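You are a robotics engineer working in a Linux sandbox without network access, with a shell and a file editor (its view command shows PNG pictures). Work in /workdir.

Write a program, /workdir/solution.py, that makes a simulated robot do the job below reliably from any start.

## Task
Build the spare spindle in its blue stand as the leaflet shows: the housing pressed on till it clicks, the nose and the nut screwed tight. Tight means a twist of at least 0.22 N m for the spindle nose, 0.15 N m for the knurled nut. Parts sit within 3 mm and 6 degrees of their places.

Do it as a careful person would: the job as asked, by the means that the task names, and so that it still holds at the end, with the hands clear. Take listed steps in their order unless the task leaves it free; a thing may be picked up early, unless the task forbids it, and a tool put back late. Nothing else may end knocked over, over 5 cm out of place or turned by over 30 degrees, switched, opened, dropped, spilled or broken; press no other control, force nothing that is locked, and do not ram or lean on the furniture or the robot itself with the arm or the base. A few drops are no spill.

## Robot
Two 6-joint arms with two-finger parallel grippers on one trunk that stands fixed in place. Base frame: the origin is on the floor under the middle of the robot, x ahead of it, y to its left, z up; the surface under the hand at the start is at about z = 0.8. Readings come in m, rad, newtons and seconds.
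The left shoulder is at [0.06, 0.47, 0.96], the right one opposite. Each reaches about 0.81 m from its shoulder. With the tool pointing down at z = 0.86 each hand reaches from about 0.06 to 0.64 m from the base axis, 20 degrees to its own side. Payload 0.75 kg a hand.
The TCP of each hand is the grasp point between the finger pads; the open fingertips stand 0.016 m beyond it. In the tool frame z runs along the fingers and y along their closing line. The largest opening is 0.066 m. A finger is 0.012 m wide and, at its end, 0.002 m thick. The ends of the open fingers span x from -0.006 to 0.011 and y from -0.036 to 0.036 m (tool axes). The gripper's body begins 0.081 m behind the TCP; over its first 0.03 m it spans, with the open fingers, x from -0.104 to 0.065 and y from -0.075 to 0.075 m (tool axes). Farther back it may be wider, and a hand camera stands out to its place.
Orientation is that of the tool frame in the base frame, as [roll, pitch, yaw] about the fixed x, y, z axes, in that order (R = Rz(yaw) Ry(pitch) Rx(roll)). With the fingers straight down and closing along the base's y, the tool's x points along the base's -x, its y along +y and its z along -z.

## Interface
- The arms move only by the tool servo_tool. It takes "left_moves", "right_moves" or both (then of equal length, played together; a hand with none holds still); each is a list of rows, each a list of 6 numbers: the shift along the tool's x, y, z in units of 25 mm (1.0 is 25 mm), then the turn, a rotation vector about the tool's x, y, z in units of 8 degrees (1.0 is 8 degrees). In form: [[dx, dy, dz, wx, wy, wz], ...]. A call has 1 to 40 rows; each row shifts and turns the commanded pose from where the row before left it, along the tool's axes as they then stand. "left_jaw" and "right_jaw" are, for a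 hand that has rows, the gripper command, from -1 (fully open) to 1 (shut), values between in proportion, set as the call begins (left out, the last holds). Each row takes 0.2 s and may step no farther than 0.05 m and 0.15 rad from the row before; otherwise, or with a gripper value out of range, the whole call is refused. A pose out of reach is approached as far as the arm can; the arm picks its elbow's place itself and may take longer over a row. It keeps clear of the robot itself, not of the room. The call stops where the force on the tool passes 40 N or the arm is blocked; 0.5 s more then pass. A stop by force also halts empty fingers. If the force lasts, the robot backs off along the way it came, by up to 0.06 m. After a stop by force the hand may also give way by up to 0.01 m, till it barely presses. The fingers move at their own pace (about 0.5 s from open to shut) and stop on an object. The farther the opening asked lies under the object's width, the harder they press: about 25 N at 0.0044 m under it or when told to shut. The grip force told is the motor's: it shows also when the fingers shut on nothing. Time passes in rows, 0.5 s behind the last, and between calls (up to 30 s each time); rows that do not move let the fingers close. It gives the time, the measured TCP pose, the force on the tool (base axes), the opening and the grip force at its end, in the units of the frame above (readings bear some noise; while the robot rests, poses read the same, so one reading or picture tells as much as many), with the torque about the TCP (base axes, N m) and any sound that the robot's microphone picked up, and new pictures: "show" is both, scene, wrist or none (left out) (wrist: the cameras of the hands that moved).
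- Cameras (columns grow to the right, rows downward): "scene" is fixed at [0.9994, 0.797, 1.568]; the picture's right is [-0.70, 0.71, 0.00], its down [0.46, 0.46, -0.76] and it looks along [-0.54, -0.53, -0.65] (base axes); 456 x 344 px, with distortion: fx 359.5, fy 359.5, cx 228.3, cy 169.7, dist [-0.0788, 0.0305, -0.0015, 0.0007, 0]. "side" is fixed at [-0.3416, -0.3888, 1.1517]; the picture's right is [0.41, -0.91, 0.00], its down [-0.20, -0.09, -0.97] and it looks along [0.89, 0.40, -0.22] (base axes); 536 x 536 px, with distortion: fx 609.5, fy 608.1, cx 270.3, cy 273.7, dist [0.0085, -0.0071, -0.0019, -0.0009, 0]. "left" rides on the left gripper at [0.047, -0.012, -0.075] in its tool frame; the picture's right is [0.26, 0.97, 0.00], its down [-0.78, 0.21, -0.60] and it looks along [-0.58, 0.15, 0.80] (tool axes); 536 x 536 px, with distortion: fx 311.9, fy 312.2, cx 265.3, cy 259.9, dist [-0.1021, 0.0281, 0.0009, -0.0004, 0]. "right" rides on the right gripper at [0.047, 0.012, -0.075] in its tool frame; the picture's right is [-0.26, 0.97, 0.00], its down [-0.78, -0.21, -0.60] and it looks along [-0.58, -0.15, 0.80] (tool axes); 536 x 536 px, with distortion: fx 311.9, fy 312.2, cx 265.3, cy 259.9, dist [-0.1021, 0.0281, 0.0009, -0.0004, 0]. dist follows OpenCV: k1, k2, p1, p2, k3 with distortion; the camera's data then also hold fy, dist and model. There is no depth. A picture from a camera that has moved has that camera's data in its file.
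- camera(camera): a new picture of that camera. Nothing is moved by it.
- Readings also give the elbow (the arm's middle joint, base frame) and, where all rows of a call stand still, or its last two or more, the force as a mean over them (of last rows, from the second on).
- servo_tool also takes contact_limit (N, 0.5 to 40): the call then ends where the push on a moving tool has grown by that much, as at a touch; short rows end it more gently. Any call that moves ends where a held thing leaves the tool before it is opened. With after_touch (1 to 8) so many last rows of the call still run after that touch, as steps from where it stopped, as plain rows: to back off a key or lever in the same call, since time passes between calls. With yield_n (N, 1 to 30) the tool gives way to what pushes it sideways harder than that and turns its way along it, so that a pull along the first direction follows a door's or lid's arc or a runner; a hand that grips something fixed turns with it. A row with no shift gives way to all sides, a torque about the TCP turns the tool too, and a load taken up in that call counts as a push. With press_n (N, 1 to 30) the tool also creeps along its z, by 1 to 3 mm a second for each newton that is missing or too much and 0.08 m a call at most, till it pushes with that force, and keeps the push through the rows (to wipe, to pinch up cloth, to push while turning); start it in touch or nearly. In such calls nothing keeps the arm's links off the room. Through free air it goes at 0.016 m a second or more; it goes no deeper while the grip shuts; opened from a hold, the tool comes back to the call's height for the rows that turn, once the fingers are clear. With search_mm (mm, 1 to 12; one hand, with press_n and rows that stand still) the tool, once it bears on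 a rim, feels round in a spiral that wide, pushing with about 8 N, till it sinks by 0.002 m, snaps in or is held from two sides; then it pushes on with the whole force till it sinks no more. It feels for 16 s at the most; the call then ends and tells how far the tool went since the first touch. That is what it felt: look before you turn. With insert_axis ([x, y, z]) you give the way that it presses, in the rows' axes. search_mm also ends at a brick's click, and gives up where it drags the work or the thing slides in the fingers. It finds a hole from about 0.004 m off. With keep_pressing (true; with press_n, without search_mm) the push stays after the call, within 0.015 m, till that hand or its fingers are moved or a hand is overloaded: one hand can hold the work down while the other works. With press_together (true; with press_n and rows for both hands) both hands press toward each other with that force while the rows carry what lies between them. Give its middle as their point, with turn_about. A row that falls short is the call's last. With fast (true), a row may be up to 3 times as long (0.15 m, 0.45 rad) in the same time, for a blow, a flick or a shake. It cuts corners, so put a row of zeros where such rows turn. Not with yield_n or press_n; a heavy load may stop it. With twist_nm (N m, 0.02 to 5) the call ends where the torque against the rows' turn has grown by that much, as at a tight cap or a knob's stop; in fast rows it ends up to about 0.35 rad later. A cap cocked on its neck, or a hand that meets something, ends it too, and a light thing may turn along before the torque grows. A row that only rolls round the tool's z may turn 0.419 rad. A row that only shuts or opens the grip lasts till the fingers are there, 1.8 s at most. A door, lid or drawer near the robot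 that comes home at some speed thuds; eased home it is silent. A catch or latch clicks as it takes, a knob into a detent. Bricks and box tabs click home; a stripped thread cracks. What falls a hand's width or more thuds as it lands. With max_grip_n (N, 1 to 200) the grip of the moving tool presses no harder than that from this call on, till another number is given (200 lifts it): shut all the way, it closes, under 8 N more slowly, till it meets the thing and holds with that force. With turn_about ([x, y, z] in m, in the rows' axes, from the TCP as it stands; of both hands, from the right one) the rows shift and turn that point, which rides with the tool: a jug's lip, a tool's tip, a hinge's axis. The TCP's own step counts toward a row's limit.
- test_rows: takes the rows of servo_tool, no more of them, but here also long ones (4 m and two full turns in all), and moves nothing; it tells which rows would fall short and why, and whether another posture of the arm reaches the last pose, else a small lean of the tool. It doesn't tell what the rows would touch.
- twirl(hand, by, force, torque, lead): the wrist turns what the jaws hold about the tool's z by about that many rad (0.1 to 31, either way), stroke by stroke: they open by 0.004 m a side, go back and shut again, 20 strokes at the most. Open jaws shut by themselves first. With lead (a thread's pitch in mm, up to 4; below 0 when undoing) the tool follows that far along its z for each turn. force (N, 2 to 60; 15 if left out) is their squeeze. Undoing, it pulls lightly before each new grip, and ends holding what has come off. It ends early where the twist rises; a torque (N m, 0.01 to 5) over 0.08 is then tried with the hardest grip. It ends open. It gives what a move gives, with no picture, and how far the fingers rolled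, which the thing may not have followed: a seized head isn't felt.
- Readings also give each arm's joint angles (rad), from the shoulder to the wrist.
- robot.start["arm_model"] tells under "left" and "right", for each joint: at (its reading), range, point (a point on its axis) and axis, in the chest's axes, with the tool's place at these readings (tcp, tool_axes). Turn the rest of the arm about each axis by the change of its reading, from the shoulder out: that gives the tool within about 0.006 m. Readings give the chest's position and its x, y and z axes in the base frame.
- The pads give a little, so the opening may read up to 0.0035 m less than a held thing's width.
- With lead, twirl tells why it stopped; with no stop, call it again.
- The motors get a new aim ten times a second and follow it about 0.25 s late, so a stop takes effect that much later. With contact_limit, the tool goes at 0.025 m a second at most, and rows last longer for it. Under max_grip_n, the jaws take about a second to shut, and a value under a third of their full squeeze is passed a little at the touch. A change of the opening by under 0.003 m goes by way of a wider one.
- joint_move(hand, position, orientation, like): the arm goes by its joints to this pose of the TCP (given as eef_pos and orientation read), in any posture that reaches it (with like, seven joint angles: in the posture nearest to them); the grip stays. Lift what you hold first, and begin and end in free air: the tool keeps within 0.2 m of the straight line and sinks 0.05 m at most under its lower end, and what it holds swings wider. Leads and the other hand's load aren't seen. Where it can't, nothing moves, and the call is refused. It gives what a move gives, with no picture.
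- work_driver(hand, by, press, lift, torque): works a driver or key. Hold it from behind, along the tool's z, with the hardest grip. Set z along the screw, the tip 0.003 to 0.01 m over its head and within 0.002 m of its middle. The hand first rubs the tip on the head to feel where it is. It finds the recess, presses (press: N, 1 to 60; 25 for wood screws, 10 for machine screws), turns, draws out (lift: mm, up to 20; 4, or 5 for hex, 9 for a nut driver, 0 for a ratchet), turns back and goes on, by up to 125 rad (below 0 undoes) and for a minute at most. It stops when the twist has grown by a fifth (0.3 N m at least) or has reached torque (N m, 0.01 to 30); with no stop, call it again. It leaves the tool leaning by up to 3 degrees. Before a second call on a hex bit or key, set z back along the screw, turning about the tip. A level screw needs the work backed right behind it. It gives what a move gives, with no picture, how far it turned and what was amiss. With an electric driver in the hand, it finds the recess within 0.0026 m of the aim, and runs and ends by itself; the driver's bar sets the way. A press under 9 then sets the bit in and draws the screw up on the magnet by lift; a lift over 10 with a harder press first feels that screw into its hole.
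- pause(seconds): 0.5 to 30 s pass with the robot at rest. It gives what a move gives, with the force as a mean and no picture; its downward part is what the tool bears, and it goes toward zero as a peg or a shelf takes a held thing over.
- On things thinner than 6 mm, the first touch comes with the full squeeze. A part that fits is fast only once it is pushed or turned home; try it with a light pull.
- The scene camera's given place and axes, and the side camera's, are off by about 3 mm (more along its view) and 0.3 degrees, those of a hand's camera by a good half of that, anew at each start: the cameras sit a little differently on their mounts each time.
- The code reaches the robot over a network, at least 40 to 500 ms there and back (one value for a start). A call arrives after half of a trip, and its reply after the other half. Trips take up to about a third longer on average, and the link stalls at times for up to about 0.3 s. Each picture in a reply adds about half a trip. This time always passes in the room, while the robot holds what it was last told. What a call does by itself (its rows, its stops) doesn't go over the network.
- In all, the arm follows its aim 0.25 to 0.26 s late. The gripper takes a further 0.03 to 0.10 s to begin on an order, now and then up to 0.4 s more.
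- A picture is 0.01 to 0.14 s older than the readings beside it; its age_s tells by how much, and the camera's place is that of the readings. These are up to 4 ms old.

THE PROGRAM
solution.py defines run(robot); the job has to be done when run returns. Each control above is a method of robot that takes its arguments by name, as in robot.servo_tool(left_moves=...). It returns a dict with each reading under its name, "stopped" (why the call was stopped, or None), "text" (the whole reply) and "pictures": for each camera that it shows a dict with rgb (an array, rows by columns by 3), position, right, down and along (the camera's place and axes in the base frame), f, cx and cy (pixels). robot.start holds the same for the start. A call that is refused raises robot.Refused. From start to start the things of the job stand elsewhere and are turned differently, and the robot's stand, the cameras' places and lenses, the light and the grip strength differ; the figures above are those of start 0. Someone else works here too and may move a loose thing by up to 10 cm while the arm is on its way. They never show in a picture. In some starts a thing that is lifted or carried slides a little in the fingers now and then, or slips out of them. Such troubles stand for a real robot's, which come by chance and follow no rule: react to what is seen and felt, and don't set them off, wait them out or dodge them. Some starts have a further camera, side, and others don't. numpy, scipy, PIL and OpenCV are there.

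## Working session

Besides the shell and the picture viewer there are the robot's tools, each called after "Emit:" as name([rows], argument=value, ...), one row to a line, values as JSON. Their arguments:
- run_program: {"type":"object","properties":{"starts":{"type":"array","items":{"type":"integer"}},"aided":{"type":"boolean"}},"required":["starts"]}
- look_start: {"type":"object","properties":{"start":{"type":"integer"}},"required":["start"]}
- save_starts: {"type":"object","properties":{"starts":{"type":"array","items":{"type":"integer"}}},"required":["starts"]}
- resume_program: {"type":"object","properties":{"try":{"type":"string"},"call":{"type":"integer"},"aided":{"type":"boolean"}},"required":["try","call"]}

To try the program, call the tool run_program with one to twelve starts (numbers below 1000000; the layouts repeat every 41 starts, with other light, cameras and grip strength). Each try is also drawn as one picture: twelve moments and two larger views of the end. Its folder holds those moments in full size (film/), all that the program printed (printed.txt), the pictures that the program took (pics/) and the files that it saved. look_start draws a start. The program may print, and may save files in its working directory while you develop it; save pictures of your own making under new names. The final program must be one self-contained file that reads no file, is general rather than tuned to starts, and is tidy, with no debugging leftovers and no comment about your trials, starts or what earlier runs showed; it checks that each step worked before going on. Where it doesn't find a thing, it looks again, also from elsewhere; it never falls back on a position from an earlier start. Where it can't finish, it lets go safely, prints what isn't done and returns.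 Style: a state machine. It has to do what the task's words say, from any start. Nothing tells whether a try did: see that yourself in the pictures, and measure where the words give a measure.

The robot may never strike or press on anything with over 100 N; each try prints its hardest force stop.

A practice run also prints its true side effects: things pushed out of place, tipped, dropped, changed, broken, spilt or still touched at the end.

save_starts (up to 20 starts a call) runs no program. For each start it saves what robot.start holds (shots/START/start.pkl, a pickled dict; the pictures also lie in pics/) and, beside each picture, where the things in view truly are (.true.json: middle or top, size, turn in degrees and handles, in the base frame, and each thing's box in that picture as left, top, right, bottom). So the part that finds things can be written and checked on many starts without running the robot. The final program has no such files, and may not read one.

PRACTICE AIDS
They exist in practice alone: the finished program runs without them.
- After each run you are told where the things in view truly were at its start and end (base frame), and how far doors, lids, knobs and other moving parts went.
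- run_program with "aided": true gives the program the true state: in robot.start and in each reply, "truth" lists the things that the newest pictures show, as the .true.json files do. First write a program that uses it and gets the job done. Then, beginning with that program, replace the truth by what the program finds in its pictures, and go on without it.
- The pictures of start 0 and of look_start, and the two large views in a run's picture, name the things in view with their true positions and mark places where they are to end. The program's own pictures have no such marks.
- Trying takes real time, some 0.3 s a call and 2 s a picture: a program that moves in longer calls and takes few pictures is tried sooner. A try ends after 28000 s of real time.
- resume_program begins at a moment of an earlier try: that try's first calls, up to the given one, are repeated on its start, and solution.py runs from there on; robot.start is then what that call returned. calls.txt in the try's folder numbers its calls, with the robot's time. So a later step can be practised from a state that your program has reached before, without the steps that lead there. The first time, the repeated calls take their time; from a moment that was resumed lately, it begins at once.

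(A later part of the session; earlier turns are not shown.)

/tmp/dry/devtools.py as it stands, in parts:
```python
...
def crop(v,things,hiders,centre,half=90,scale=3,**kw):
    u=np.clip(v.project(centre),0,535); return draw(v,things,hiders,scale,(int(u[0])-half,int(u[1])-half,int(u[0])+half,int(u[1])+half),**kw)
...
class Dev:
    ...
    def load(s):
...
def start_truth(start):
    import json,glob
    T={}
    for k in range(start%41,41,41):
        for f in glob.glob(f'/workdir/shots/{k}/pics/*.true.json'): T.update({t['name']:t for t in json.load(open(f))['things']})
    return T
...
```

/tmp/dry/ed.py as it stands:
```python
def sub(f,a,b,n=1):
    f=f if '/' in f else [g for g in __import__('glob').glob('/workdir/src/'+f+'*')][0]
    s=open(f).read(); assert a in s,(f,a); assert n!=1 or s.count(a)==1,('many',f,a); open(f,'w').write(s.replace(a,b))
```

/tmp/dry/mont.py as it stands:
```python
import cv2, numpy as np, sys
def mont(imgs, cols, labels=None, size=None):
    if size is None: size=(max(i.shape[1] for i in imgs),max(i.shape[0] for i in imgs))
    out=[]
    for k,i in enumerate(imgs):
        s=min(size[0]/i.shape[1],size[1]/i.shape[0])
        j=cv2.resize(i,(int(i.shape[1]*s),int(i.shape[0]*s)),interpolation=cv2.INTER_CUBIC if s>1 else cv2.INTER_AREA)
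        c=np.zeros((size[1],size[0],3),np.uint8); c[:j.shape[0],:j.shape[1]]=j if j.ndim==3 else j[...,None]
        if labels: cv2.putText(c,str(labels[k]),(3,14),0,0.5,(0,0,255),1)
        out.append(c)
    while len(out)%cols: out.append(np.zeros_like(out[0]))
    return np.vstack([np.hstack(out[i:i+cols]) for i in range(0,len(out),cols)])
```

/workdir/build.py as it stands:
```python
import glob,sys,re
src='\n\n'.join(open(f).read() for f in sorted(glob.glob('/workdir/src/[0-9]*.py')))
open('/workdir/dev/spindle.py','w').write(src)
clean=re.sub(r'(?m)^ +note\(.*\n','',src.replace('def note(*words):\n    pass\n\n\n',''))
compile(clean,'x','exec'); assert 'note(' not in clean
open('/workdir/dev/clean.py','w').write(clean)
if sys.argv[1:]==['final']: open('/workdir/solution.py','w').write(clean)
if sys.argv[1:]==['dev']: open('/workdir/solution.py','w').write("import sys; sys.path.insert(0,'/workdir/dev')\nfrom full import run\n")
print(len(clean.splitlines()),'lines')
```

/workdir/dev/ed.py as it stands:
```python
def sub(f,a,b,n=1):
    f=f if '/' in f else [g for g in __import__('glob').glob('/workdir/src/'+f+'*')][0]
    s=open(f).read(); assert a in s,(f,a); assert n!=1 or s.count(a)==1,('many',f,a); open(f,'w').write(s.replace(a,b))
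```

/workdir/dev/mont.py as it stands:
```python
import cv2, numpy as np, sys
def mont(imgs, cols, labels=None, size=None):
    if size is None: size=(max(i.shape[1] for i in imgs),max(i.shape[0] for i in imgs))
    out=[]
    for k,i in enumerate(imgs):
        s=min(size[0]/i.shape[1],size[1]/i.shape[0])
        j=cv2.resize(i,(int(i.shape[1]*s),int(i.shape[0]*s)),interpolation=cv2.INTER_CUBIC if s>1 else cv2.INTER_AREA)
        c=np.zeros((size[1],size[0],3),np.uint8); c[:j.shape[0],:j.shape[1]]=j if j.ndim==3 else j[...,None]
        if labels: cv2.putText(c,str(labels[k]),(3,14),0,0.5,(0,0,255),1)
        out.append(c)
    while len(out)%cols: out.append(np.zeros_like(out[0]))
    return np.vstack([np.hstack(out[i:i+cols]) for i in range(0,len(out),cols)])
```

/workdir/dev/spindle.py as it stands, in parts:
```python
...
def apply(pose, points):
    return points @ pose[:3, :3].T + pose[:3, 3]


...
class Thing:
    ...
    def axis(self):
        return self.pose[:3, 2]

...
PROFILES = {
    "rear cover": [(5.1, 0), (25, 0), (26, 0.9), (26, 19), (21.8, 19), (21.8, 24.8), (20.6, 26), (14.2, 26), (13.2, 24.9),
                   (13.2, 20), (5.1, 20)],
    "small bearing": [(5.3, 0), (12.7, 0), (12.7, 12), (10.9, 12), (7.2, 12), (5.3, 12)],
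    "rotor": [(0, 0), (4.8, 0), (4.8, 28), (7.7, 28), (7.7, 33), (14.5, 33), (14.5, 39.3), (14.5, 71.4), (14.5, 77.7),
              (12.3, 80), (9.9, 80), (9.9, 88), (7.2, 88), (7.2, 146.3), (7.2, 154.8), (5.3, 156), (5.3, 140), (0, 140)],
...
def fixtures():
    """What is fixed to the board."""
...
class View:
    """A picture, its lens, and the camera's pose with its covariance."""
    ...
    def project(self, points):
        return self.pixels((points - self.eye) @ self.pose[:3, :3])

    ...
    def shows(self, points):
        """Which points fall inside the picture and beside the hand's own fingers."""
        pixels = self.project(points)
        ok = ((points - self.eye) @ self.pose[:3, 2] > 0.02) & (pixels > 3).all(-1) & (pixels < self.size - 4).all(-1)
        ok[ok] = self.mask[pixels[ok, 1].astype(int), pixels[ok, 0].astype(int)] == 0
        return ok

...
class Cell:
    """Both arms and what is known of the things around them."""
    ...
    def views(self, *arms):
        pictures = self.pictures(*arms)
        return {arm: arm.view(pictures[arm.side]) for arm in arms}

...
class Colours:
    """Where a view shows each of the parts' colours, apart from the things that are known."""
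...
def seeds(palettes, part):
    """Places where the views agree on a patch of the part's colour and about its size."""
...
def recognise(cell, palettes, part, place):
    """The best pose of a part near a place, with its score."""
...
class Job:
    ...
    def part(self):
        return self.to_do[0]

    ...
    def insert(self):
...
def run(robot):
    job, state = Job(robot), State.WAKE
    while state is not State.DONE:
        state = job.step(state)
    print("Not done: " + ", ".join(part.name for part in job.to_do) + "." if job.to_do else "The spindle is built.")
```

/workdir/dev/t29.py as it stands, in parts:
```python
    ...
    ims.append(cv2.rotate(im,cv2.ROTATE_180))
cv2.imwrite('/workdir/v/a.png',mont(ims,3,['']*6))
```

View /workdir/runs/040_start92/film.png

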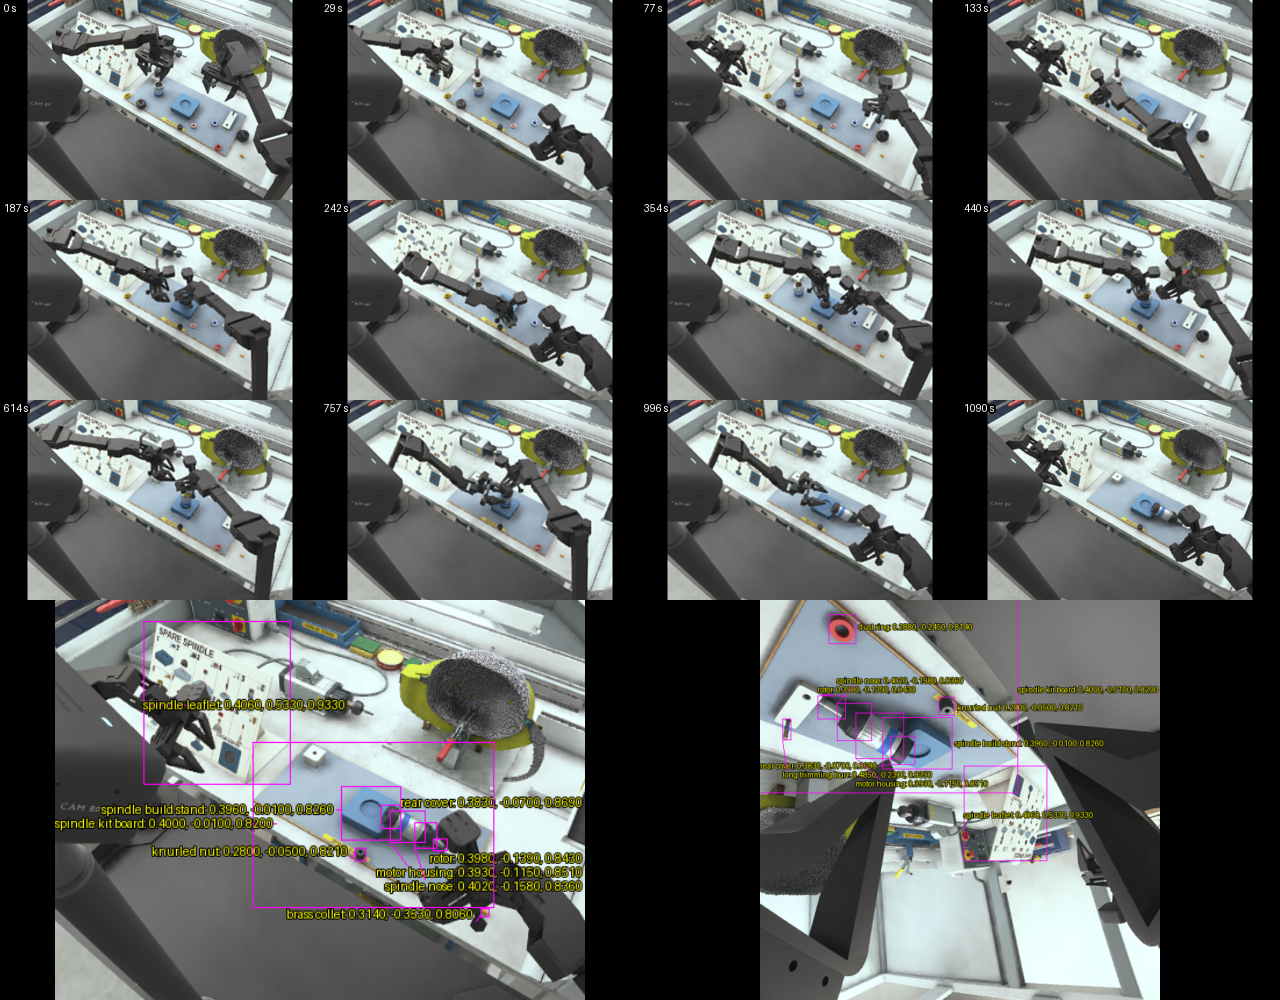

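```bash
cd /workdir/dev; cat > calls.py <<'EOF'
from devtools import *
def show(run,a,b):
    L=load(f'/workdir/runs/{run}/log.pkl',False); T=start_truth(int(run.split('start')[1])); S=np.r_[T['spindle build stand']['centre'][:2],0.81]
    for e in L[a:b+1]:
        r,kw=e['r'],e['kw']; o=f"{e['n']} {r['time_s']:.1f} "
        for h in('left','right'):
            if h+'_moves' in kw: o+=f"{h[0]}{len(kw[h+'_moves'])}r j{kw.get(h+'_jaw',9):.2f} "
        o+=' '.join(f'{k}={v}' for k,v in kw.items() if '_moves' not in k and '_jaw' not in k and k!='show')
        for h in('left','right'):
            p=(np.array(r[h+'_eef_pos'])-S)*1e3
            if np.hypot(*p[:2])<200: o+=f" |{h[0]} {p.round().astype(int)} w{r[h+'_gripper_width']*1e3:.1f} g{r[h+'_grip_force']:.0f} F{np.round(r[h+'_force']).astype(int)} Tz{r[h+'_torque'][2]:.2f}"
        print(o,r.get('heard',''),(r['stopped'] or '')[:70])
if __name__=='__main__': show(sys.argv[1],int(sys.argv[2]),int(sys.argv[3]))
EOF
python calls.py 040_start92 350 370; python calls.py 040_start82 435 450;  python calls.py 040_start82 346 352; ls ../runs/040_start92/film | tr '\n' ' '
```

```text
350 833.9 r15r j1.00 max_grip_n=16 fast=True |l [-3 15 87] w51.3 g22 F[ 1  1 -1] Tz-0.19 |r [ -3   2 138] w54.8 g14 F[-2 -5  2] Tz0.23  
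351 837.3 r7r j-1.00 fast=True |l [-3 15 87] w51.3 g22 F[0 0 0] Tz-0.03 |r [ -1   2 137] w66.2 g0 F[-5 -5 -2] Tz-0.02  
352 841.8 r15r j1.00 max_grip_n=16 fast=True |l [-2 16 87] w51.7 g22 F[-4  9  0] Tz-0.34 |r [ -4   2 138] w54.3 g13 F[ -5 -10   4] Tz0.41  
353 845.1 r7r j-1.00 fast=True |l [-3 16 87] w51.7 g22 F[-1  3  0] Tz-0.04 |r [ -1   4 136] w66.2 g0 F[-4 -5 -1] Tz-0.01  
354 849.6 r15r j1.00 max_grip_n=16 fast=True |l [-3 16 87] w51.1 g21 F[-4  9  1] Tz-0.23 |r [ -2   1 139] w54.4 g13 F[-3 -7  2] Tz0.31  
355 853.0 r7r j-1.00 fast=True |l [-3 16 87] w51.1 g22 F[-3  2  0] Tz-0.07 |r [  0   2 136] w65.9 g0 F[-5 -6 -2] Tz-0.01  
356 857.4 r15r j1.00 max_grip_n=16 fast=True |l [-7 14 88] w51.0 g20 F[-5  5  3] Tz-0.13 |r [  8   0 137] w53.4 g10 F[ 5 -4  0] Tz0.23  
357 860.5 r7r j-1.00 fast=True |l [-4 15 87] w50.5 g20 F[-2  2  1] Tz-0.11 |r [ -1   5 137] w66.0 g0 F[-6 -7 -2] Tz-0.03  
358 864.7 r15r j1.00 max_grip_n=16 fast=True |l [-4 12 98] w0.0 g18 F[0 0 1] Tz0.03 |r [ -3   1 139] w12.5 g0 F[1 2 0] Tz0.01 pop stopped in row 15 (right hand): the held thing left the tool; the comm
359 865.8 r1r j1.00  |l [-4 12 98] w0.0 g18 F[0 0 1] Tz0.00 |r [ -3   2 138] w0.0 g17 F[2 3 0] Tz-0.03  
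360 867.5 r3r j-1.00 max_grip_n=200 |l [-5 12 97] w0.0 g17 F[0 0 1] Tz0.03 |r [ -2   2 138] w65.6 g0 F[0 0 0] Tz0.01  
361 869.4 r5r j-1.00  |l [-5 12 97] w0.0 g17 F[0 1 1] Tz0.01 |r [-11  -8 180] w65.6 g0 F[ 0 -1 -2] Tz0.03  
362 877.1 r32r j-1.00  |l [-5 12 95] w0.0 g17 F[0 0 1] Tz0.00  
363 878.9 l3r j-1.00  |l [-5 12 95] w65.8 g0 F[-1  1  2] Tz0.00  
364 881.7 l9r j-1.00  |l [-18  32  99] w65.8 g0 F[ 3 -3 -3] Tz0.09  
365 895.0 l40r j-1.00   
366 899.5 l19r j-1.00   
367 900.5 l1r j-1.00   
368 901.5 r1r j-1.00   
369 922.2 l40r j-1.00  |l [-31  32 186] w65.8 g0 F[-1  4  1] Tz0.05  
370 924.5 l8r j-1.00  |l [-36  22  76] w65.8 g0 F[-1  2  3] Tz-0.03  
435 1174.7 l15r j1.00 max_grip_n=16 fast=True |l [  5  12 139] w54.8 g15 F[-7  3 -1] Tz0.50 |r [  0 -23  77] w50.7 g29 F[0 0 2] Tz-0.35  
436 1177.2 l7r j-1.00 fast=True |l [  7  16 135] w65.9 g0 F[-4  8 -3] Tz-0.09 |r [ -1 -23  77] w50.3 g28 F[-3 -6  0] Tz0.06  
437 1182.3 l15r j1.00 max_grip_n=16 fast=True |l [  6  12 139] w54.8 g16 F[-6  5  0] Tz0.49 |r [  0 -24  77] w50.2 g29 F[-2 -2  2] Tz-0.40  
438 1184.7 l7r j-1.00 fast=True |l [  9  16 136] w65.8 g0 F[-2 10 -2] Tz-0.07 |r [ -2 -22  77] w49.7 g27 F[-5 -8  1] Tz0.10  
439 1190.0 l15r j1.00 max_grip_n=16 fast=True |l [  3  10 139] w53.3 g14 F[-7  7  0] Tz0.21 |r [ -1 -24  76] w50.0 g28 F[-3 -5  1] Tz-0.08  
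440 1192.5 l7r j-1.00 fast=True |l [ 13  19 136] w66.1 g0 F[ 2 11 -2] Tz-0.21 |r [ -5 -21  78] w49.4 g27 F[-7 -9 -1] Tz0.27  
441 1197.8 l15r j1.00 max_grip_n=16 fast=True |l [-10   1 143] w21.2 g13 F[-8  4  1] Tz0.04 |r [ -2 -21  78] w48.4 g30 F[0 2 1] Tz-0.01  
442 1199.0 l1r j1.00  |l [-20  -4 144] w0.1 g22 F[0 0 0] Tz-0.02 |r [ -1 -21  79] w46.9 g27 F[-1 -3  3] Tz0.11  stopped in row 1 (left hand): the held thing left the tool; the comman
443 1200.7 l3r j-1.00 max_grip_n=200 |l [-18  -3 143] w66.1 g0 F[ 1 -3  1] Tz-0.04 |r [ -1 -22  79] w45.7 g28 F[-1 -2  3] Tz0.08  
444 1205.8 l19r j-1.00  |l [ -8  12 169] w66.1 g0 F[ 3 -3  2] Tz-0.03 |r [ -1 -22  80] w44.9 g32 F[-2 -4  4] Tz0.10  
445 1211.4 l40r j-1.00  |l [-125  137  441] w66.1 g0 F[-4  3 -5] Tz0.06 |r [  0 -22  81] w0.1 g23 F[0 0 1] Tz-0.01  stopped in row 21 (right hand): the held thing left the tool; the comm
446 1212.4 l1r j-1.00  |l [-125  136  441] w66.1 g0 F[-3  4 -7] Tz0.09 |r [  0 -22  81] w0.1 g22 F[-1  1  1] Tz0.04  
447 1213.3 r1r j1.00  |l [-125  136  441] w66.1 g0 F[-4  4 -5] Tz0.05 |r [  1 -22  80] w0.1 g22 F[ 0  0 -2] Tz0.09  
448 1214.8 r3r j0.63 max_grip_n=200 |l [-125  137  441] w66.1 g0 F[-3  4 -4] Tz0.07 |r [  1 -22  81] w12.0 g0 F[-2  0 -1] Tz-0.04  
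449 1219.3 r18r j0.63  |l [-125  137  442] w66.1 g0 F[-3  2 -3] Tz0.03 |r [  2 -23 132] w12.0 g0 F[ 1  1 -3] Tz0.00  
450 1230.2 l32r j-1.00  |r [  2 -22 134] w12.0 g0 F[ 1  1 -3] Tz0.00  
346 856.0 l7r j-1.00 fast=True |l [  4  13 136] w66.1 g0 F[-5  8 -2] Tz-0.03 |r [ -1 -22  76] w51.1 g31 F[-2 -2  0] Tz-0.07  
347 860.7 l15r j1.00 max_grip_n=16 fast=True |l [  6  12 138] w53.7 g14 F[-8  4  0] Tz0.51 |r [ -1 -22  76] w51.1 g32 F[-1  1  0] Tz-0.43  
348 863.2 l7r j-1.00 fast=True |l [  4  13 135] w65.9 g0 F[-5  8 -2] Tz-0.03 |r [ -1 -22  76] w51.1 g32 F[-2 -3  0] Tz-0.02  
349 868.1 l15r j1.00 max_grip_n=16 fast=True |l [ 14  22 142] w50.1 g14 F[-7 13  2] Tz0.11 |r [  0 -23  76] w51.3 g32 F[-3 -7  0] Tz-0.16  
350 869.6 l1r j1.00  |l [ 16  26 143] w46.3 g15 F[-6  9 -5] Tz0.01 |r [  0 -23  76] w51.3 g32 F[-3 -5  0] Tz-0.05  
351 871.1 l3r j-1.00 max_grip_n=200 |l [ 16  24 145] w65.8 g0 F[-1  2  0] Tz-0.06 |r [ -1 -22  76] w51.3 g32 F[-1 -3  0] Tz-0.05  
352 875.6 l18r j-1.00  |l [ 19  43 188] w65.8 g0 F[ 2 -2  0] Tz-0.05 |r [ -1 -22  76] w51.3 g32 F[-1 -2  0] Tz-0.06  
00_0s.png 01_29s.png 02_77s.png 03_133s.png 04_187s.png 05_242s.png 06_354s.png 07_440s.png 08_614s.png 09_757s.png 10_996s.png 11_1090s.png 
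```

```bash
cd /workdir/dev; cat > re.py.txt <<'EOF'
EOF
rm re.py.txt; cat > replay.py <<'EOF'
"""views of a logged run, for offline work"""
from devtools import *
class R: pass
def fits(run):
    out=[]
    with open(f'/workdir/runs/{run}/fits.pkl','rb') as f:
        while True:
            try: out.append(pickle.load(f))
            except EOFError: return out
class Run:
    def __init__(s,run):
        s.run=run; s.L=load(f'/workdir/runs/{run}/log.pkl',False); s.F=fits(run); s.start=int(run.split('start')[1]); s.T=start_truth(s.start); s.S=np.r_[s.T['spindle build stand']['centre'][:2],0.81]
    def cell(s,e=None):
        r=R(); r.start=s.L[0]['r']; c=Cell(r)
        if e:
            for n,p in e['poses'].items(): c.parts[n].pose=p
        return c
    def view(s,e,side):
        pose,doubt,ag,mask,tool,op=e['views'][side]; p=s.L[e['n']]['r']['pictures'][side]
        v=View({**p,'rgb':cv2.imdecode(p['rgb'],1)},pose,doubt,np.unpackbits(mask).reshape(536,536)); v.agreement=ag; v.n=e['n']; v.side=side; return v
    def sights(s,a,b):
        best={}
        for e in s.F:
            if a<=e['n']<=b and 'sight' in e['who']:
                for side,x in e['views'].items():
                    if x[2]>best.get(e['n'],(0.47,))[0]: best[e['n']]=(x[2],e,side)
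        return [s.view(e,side) for _,e,side in best.values()]
    def middle(s,n): return np.array(s.T[n]['centre'])-s.S
EOF
cat > t48.py <<'EOF'
from replay import *
r=Run(sys.argv[1]); V=r.sights(int(sys.argv[3]),int(sys.argv[4])); m=r.middle(sys.argv[2]); ims=[]
for v in V:
    if v.shows(m[None])[0]:
        im=crop(v,[],[],m,30,4,gamma=0.8); cv2.putText(im,f'{v.n} {v.side[0]} {np.linalg.norm(v.eye-m)*1e3:.0f}',(3,14),0,0.5,(0,255,0),1); ims.append(im)
while len(ims)%6: ims.append(0*ims[0])
cv2.imwrite('/workdir/v/a.png',np.vstack([np.hstack(ims[i:i+6]) for i in range(0,len(ims),6)])); print(len(V),m)
EOF
rm -f ../v/a.png; python t48.py 040_start86 "small bearing" 0 54
```

```text
24 [-0.14 -0.01  0.  ]
```

View /workdir/v/a.png

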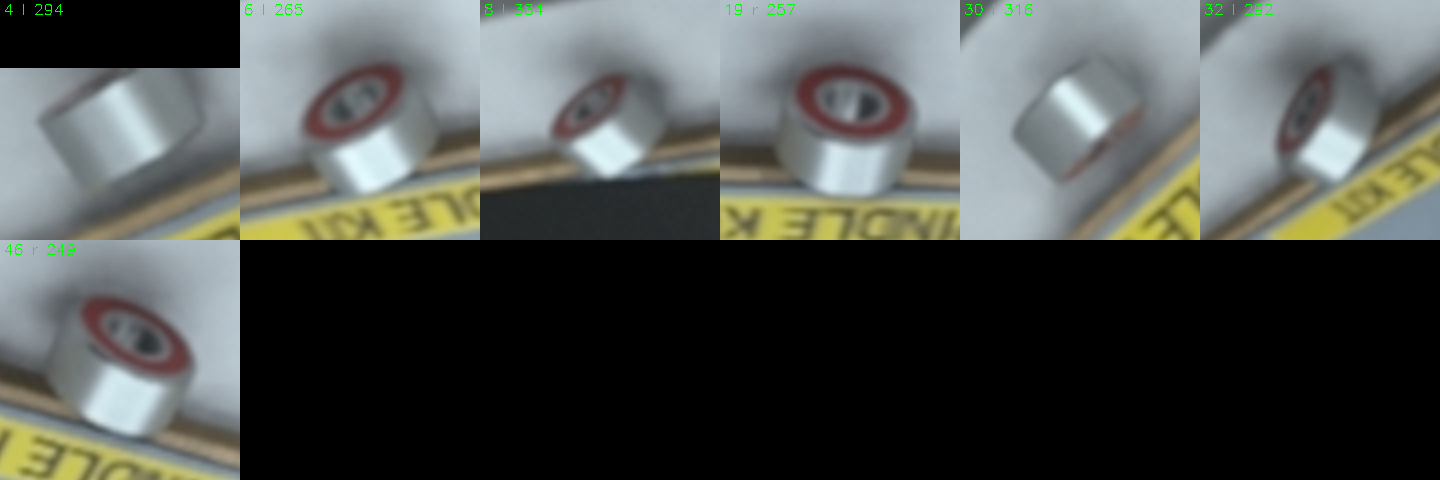

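```bash
cd /workdir/dev; cat > t49.py <<'EOF'
from replay import *
r=Run(sys.argv[1]); name=sys.argv[2]; V=r.sights(int(sys.argv[3]),int(sys.argv[4])); m=r.middle(name); c=r.cell(); p=c.parts[name]
for v in V: v.doubt=None
P=[Colours(v,c.fixtures[3:],c.fixtures[2]) for v in V]
print('true',m*1e3,r.T[name])
for s in list(seeds(P,p))+[m]:
    sc,pose=recognise(c,P,p,s); print(s*1e3,round(sc,2),None if pose is None else (apply(pose,p.shape.middle)*1e3,pose[:3,2]))
ims=[]
for pal in P:
    v=pal.view
    if v.shows(m[None])[0]:
        u=v.project(m).astype(int); x=np.dstack([pal.maps[p.colour],pal.open,pal.maps[p.colour]*pal.open]); x=cv2.copyMakeBorder((x*255).astype(np.uint8),30,30,30,30,0)[u[1]:u[1]+60,u[0]:u[0]+60]
        ims.append(np.vstack([crop(v,[],[],m,30,4),cv2.resize(x,None,fx=4,fy=4)]))
cv2.imwrite('/workdir/v/a.png',np.hstack(ims[:6]))
EOF
rm -f ../v/a.png; python t49.py 040_start86 "small bearing" 0 27
```

```text
true [-138.   -8.    3.] {'name': 'small bearing', 'centre': [0.257, -0.118, 0.813], 'size': [0.026, 0.026, 0.012], 'yaw': -89.0, 'tilt': 90, 'foot_top_z': [0.794, 0.831]}
[-42. -81.  12.] 1.23 (array([-39.16, -83.07,   5.93]), array([-0.,  0.,  1.]))
[-138.   -8.    3.] 1.4 (array([-137.01,   -7.52,    2.49]), array([-1.  , -0.04, -0.  ]))
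```

View /workdir/v/a.png

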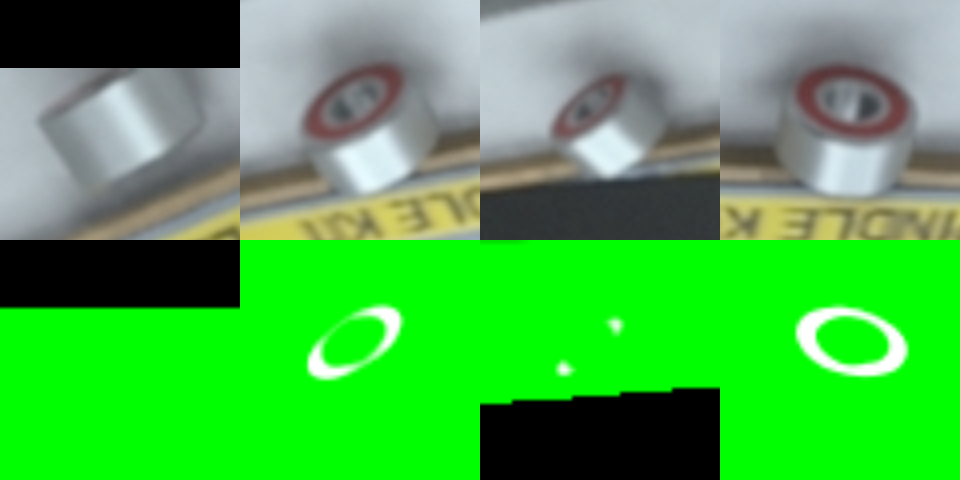

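```bash
cd /workdir; python - <<'EOF'
import sys; sys.path.insert(0,'/workdir/dev')
from ed import sub
sub('66','''(patch > max(0.02, 0.35 * patch.max()))''','''(patch > max(0.012, 0.3 * patch.max() * (part.colour == "dark")))''')
sub('30','[(5.3, 0), (12.7, 0), (12.7, 12)','[(5.3, 0), (7.2, 0), (10.9, 0), (12.7, 0), (12.7, 12)')
sub('30','[(7.9, 0), (15.7, 0), (15.7, 13)','[(8, 0), (9.7, 0), (14, 0), (15.7, 0), (15.7, 13)')
sub('30','"small bearing": ("red", (3,), 12)','"small bearing": ("red", (1, 5), 12)')
sub('30','"large bearing": ("blue", (3,), 13)','"large bearing": ("blue", (1, 5), 13)')
EOF
python build.py dev; cd dev; python t49.py 040_start86 "small bearing" 0 27; cat > t50.py <<'EOF'
from dry import *
for s in (34,22,13,2,1,10,28,15,31):
    T=start_truth(s); S=np.r_[T['spindle build stand']['centre'][:2],0.81]
    print(s,S[:2],'; '.join(f"{n.split()[-1]} {((np.array(t['centre'])-S)*1e3).round().astype(int)} t{t['tilt']}"+(f" y{t['yaw']:.0f}" if t['tilt']>80 else '') for n,t in T.items() if n in list(PROFILES)[7:] and n!='long trimming burr'))
EOF
python t50.py; rm -f ../v/a.png; python - <<'EOF'
import cv2,json,glob,numpy as np
ims=[]
for s,n in ((34,'brass collet'),(34,'knurled nut'),(22,'dust ring'),(13,'knurled nut'),(2,'knurled nut'),(1,'brass collet'),(10,'brass collet'),(28,'knurled nut'),(15,'knurled nut'),(31,'knurled nut')):
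    best=None
    for f in glob.glob(f'/workdir/shots/{s}/pics/*.true.json'):
        for t in json.load(open(f))['things']:
            if t['name']==n:
                b=t['box']; a=(b[2]-b[0])*(b[3]-b[1])
                if not best or a>best[0]: best=(a,f,b)
    im=cv2.copyMakeBorder(cv2.imread(best[1].replace('.true.json','.png')),40,40,40,40,0); b=best[2]; x,y=int((b[0]+b[2])/2),int((b[1]+b[3])/2)
    im=cv2.resize(im[y:y+80,x:x+80],None,fx=3.4,fy=3.4,interpolation=cv2.INTER_CUBIC); cv2.putText(im,f'{s} {n} {best[1].split("_")[-1][:5]}',(3,14),0,0.5,(0,255,0),1); ims.append(im)
cv2.imwrite('/workdir/v/a.png',np.vstack([np.hstack(ims[:5]),np.hstack(ims[5:])]))
EOF
```

```text
2070 lines
true [-138.   -8.    3.] {'name': 'small bearing', 'centre': [0.257, -0.118, 0.813], 'size': [0.026, 0.026, 0.012], 'yaw': -89.0, 'tilt': 90, 'foot_top_z': [0.794, 0.831]}
[-42. -81.  12.] 1.23 (array([-39.16, -83.07,   5.93]), array([-0.,  0.,  1.]))
[-141.   -9.    2.] 1.42 (array([-137.01,   -7.49,    2.46]), array([ 1.  ,  0.04, -0.  ]))
[-138.   -8.    3.] 1.4 (array([-137.01,   -7.52,    2.49]), array([-1.  , -0.04, -0.  ]))
34 [ 0.4  -0.01] ring [-139 -130   -6] t0; collet [  40 -290   -4] t90 y-130; nut [  76 -296    2] t90 y-6
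22 [ 0.4  -0.01] ring [ 84 -23   4] t0; collet [ -47 -217    9] t0; nut [-151 -132    2] t90 y-83
13 [ 0.45 -0.16] ring [  79 -147    4] t0; collet [ 79 -23   9] t0; nut [  59 -306    2] t90 y-52
2 [ 0.4  -0.01] ring [-117   16    4] t0; collet [  26 -262    9] t0; nut [-147  -82    2] t90 y92
1 [ 0.4  -0.01] ring [-110 -256    4] t0; collet [ -38 -296   -4] t90 y-49; nut [-3 87 11] t0
10 [ 0.4  -0.01] ring [-107 -235    4] t0; collet [ -81 -343   -4] t90 y-19; nut [-115  -40   11] t0
28 [ 0.4  -0.01] ring [  82 -165    4] t0; collet [  17 -129    9] t0; nut [  72 -296    2] t90 y-1
15 [ 0.4  -0.01] ring [  -4 -109    4] t0; collet [  64 -164    9] t0; nut [ -32 -301    2] t90 y9
31 [ 0.49 -0.06] ring [-124 -149    4] t0; collet [-157  -34   -1] t0; nut [ -32 -306    2] t90 y177Traceback (most recent call last):
  File "<stdin>", line 8, in <module>
KeyError: 'box'
```

View /workdir/v/a.png

```text
The path /workdir/v/a.png does not exist. Please provide a valid path.
```

```bash
cd /workdir/dev; cat > t51.py <<'EOF'
from exp_survey import *
class R: pass
ims=[]
for s,n in ((51,'brass collet'),(75,'brass collet'),(75,'knurled nut'),(54,'knurled nut'),(69,'knurled nut'),(72,'knurled nut')):
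    r=R(); r.start=pickle.load(open(f'/workdir/shots/{s%41}/start.pkl','rb')); c=Cell(r); T=start_truth(s); S=np.r_[T['spindle build stand']['centre'][:2],0.81]
    V=[v for v in map(undump,pickle.load(open(f'/workdir/runs/039_start{s}/views.pkl','rb'))) if v.info['kind']==n and v.agreement>0.45]
    for v in V: v.doubt=None
    p=c.parts[n]; m=np.array(T[n]['centre'])-S; sc,pose=recognise(c,[Colours(v,c.fixtures[3:],c.fixtures[2]) for v in V],p,m); p.pose=pose
    print(s%41,n,len(V),round(sc,2),None if pose is None else ((p.middle*1e3).round(1),m*1e3,p.axis,round(np.degrees(np.arctan2(p.axis[1],p.axis[0])))),T[n]['yaw'])
    x=[crop(v,[p] if pose is not None else [],[BOARD],m,30,4,spacing=5) for v in V[:2]]
    ims.append(np.vstack((x+[np.zeros((240,240,3),np.uint8)]*2)[:2]))
cv2.imwrite('/workdir/v/a.png',np.hstack(ims))
EOF
rm -f ../v/a.png; python t51.py
```

```text
10 brass collet 2 1.47 (array([ -80.8, -342.8,   -3.7]), array([ -81., -343.,   -4.]), array([ 0.34,  0.94, -0.  ]), 70) -19.0
34 brass collet 2 1.51 (array([  40.4, -289.7,   -4. ]), array([  40., -290.,   -4.]), array([ 0.77, -0.63, -0.  ]), -39) -130.0
34 knurled nut 2 1.67 (array([  76.7, -296.7,    2.5]), array([  76., -296.,    2.]), array([-0.1, -1. , -0. ]), -95) -6.0
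13 knurled nut 2 1.78 (array([  59.7, -306.9,    2.5]), array([  59., -306.,    2.]), array([-0.79, -0.61,  0.  ]), -143) -52.0
28 knurled nut 0 0 None -1.0
31 knurled nut 2 1.84 (array([ -31. , -306.7,    2.5]), array([ -32., -306.,    2.]), array([-0.06, -1.  ,  0.  ]), -93) 177.0
```

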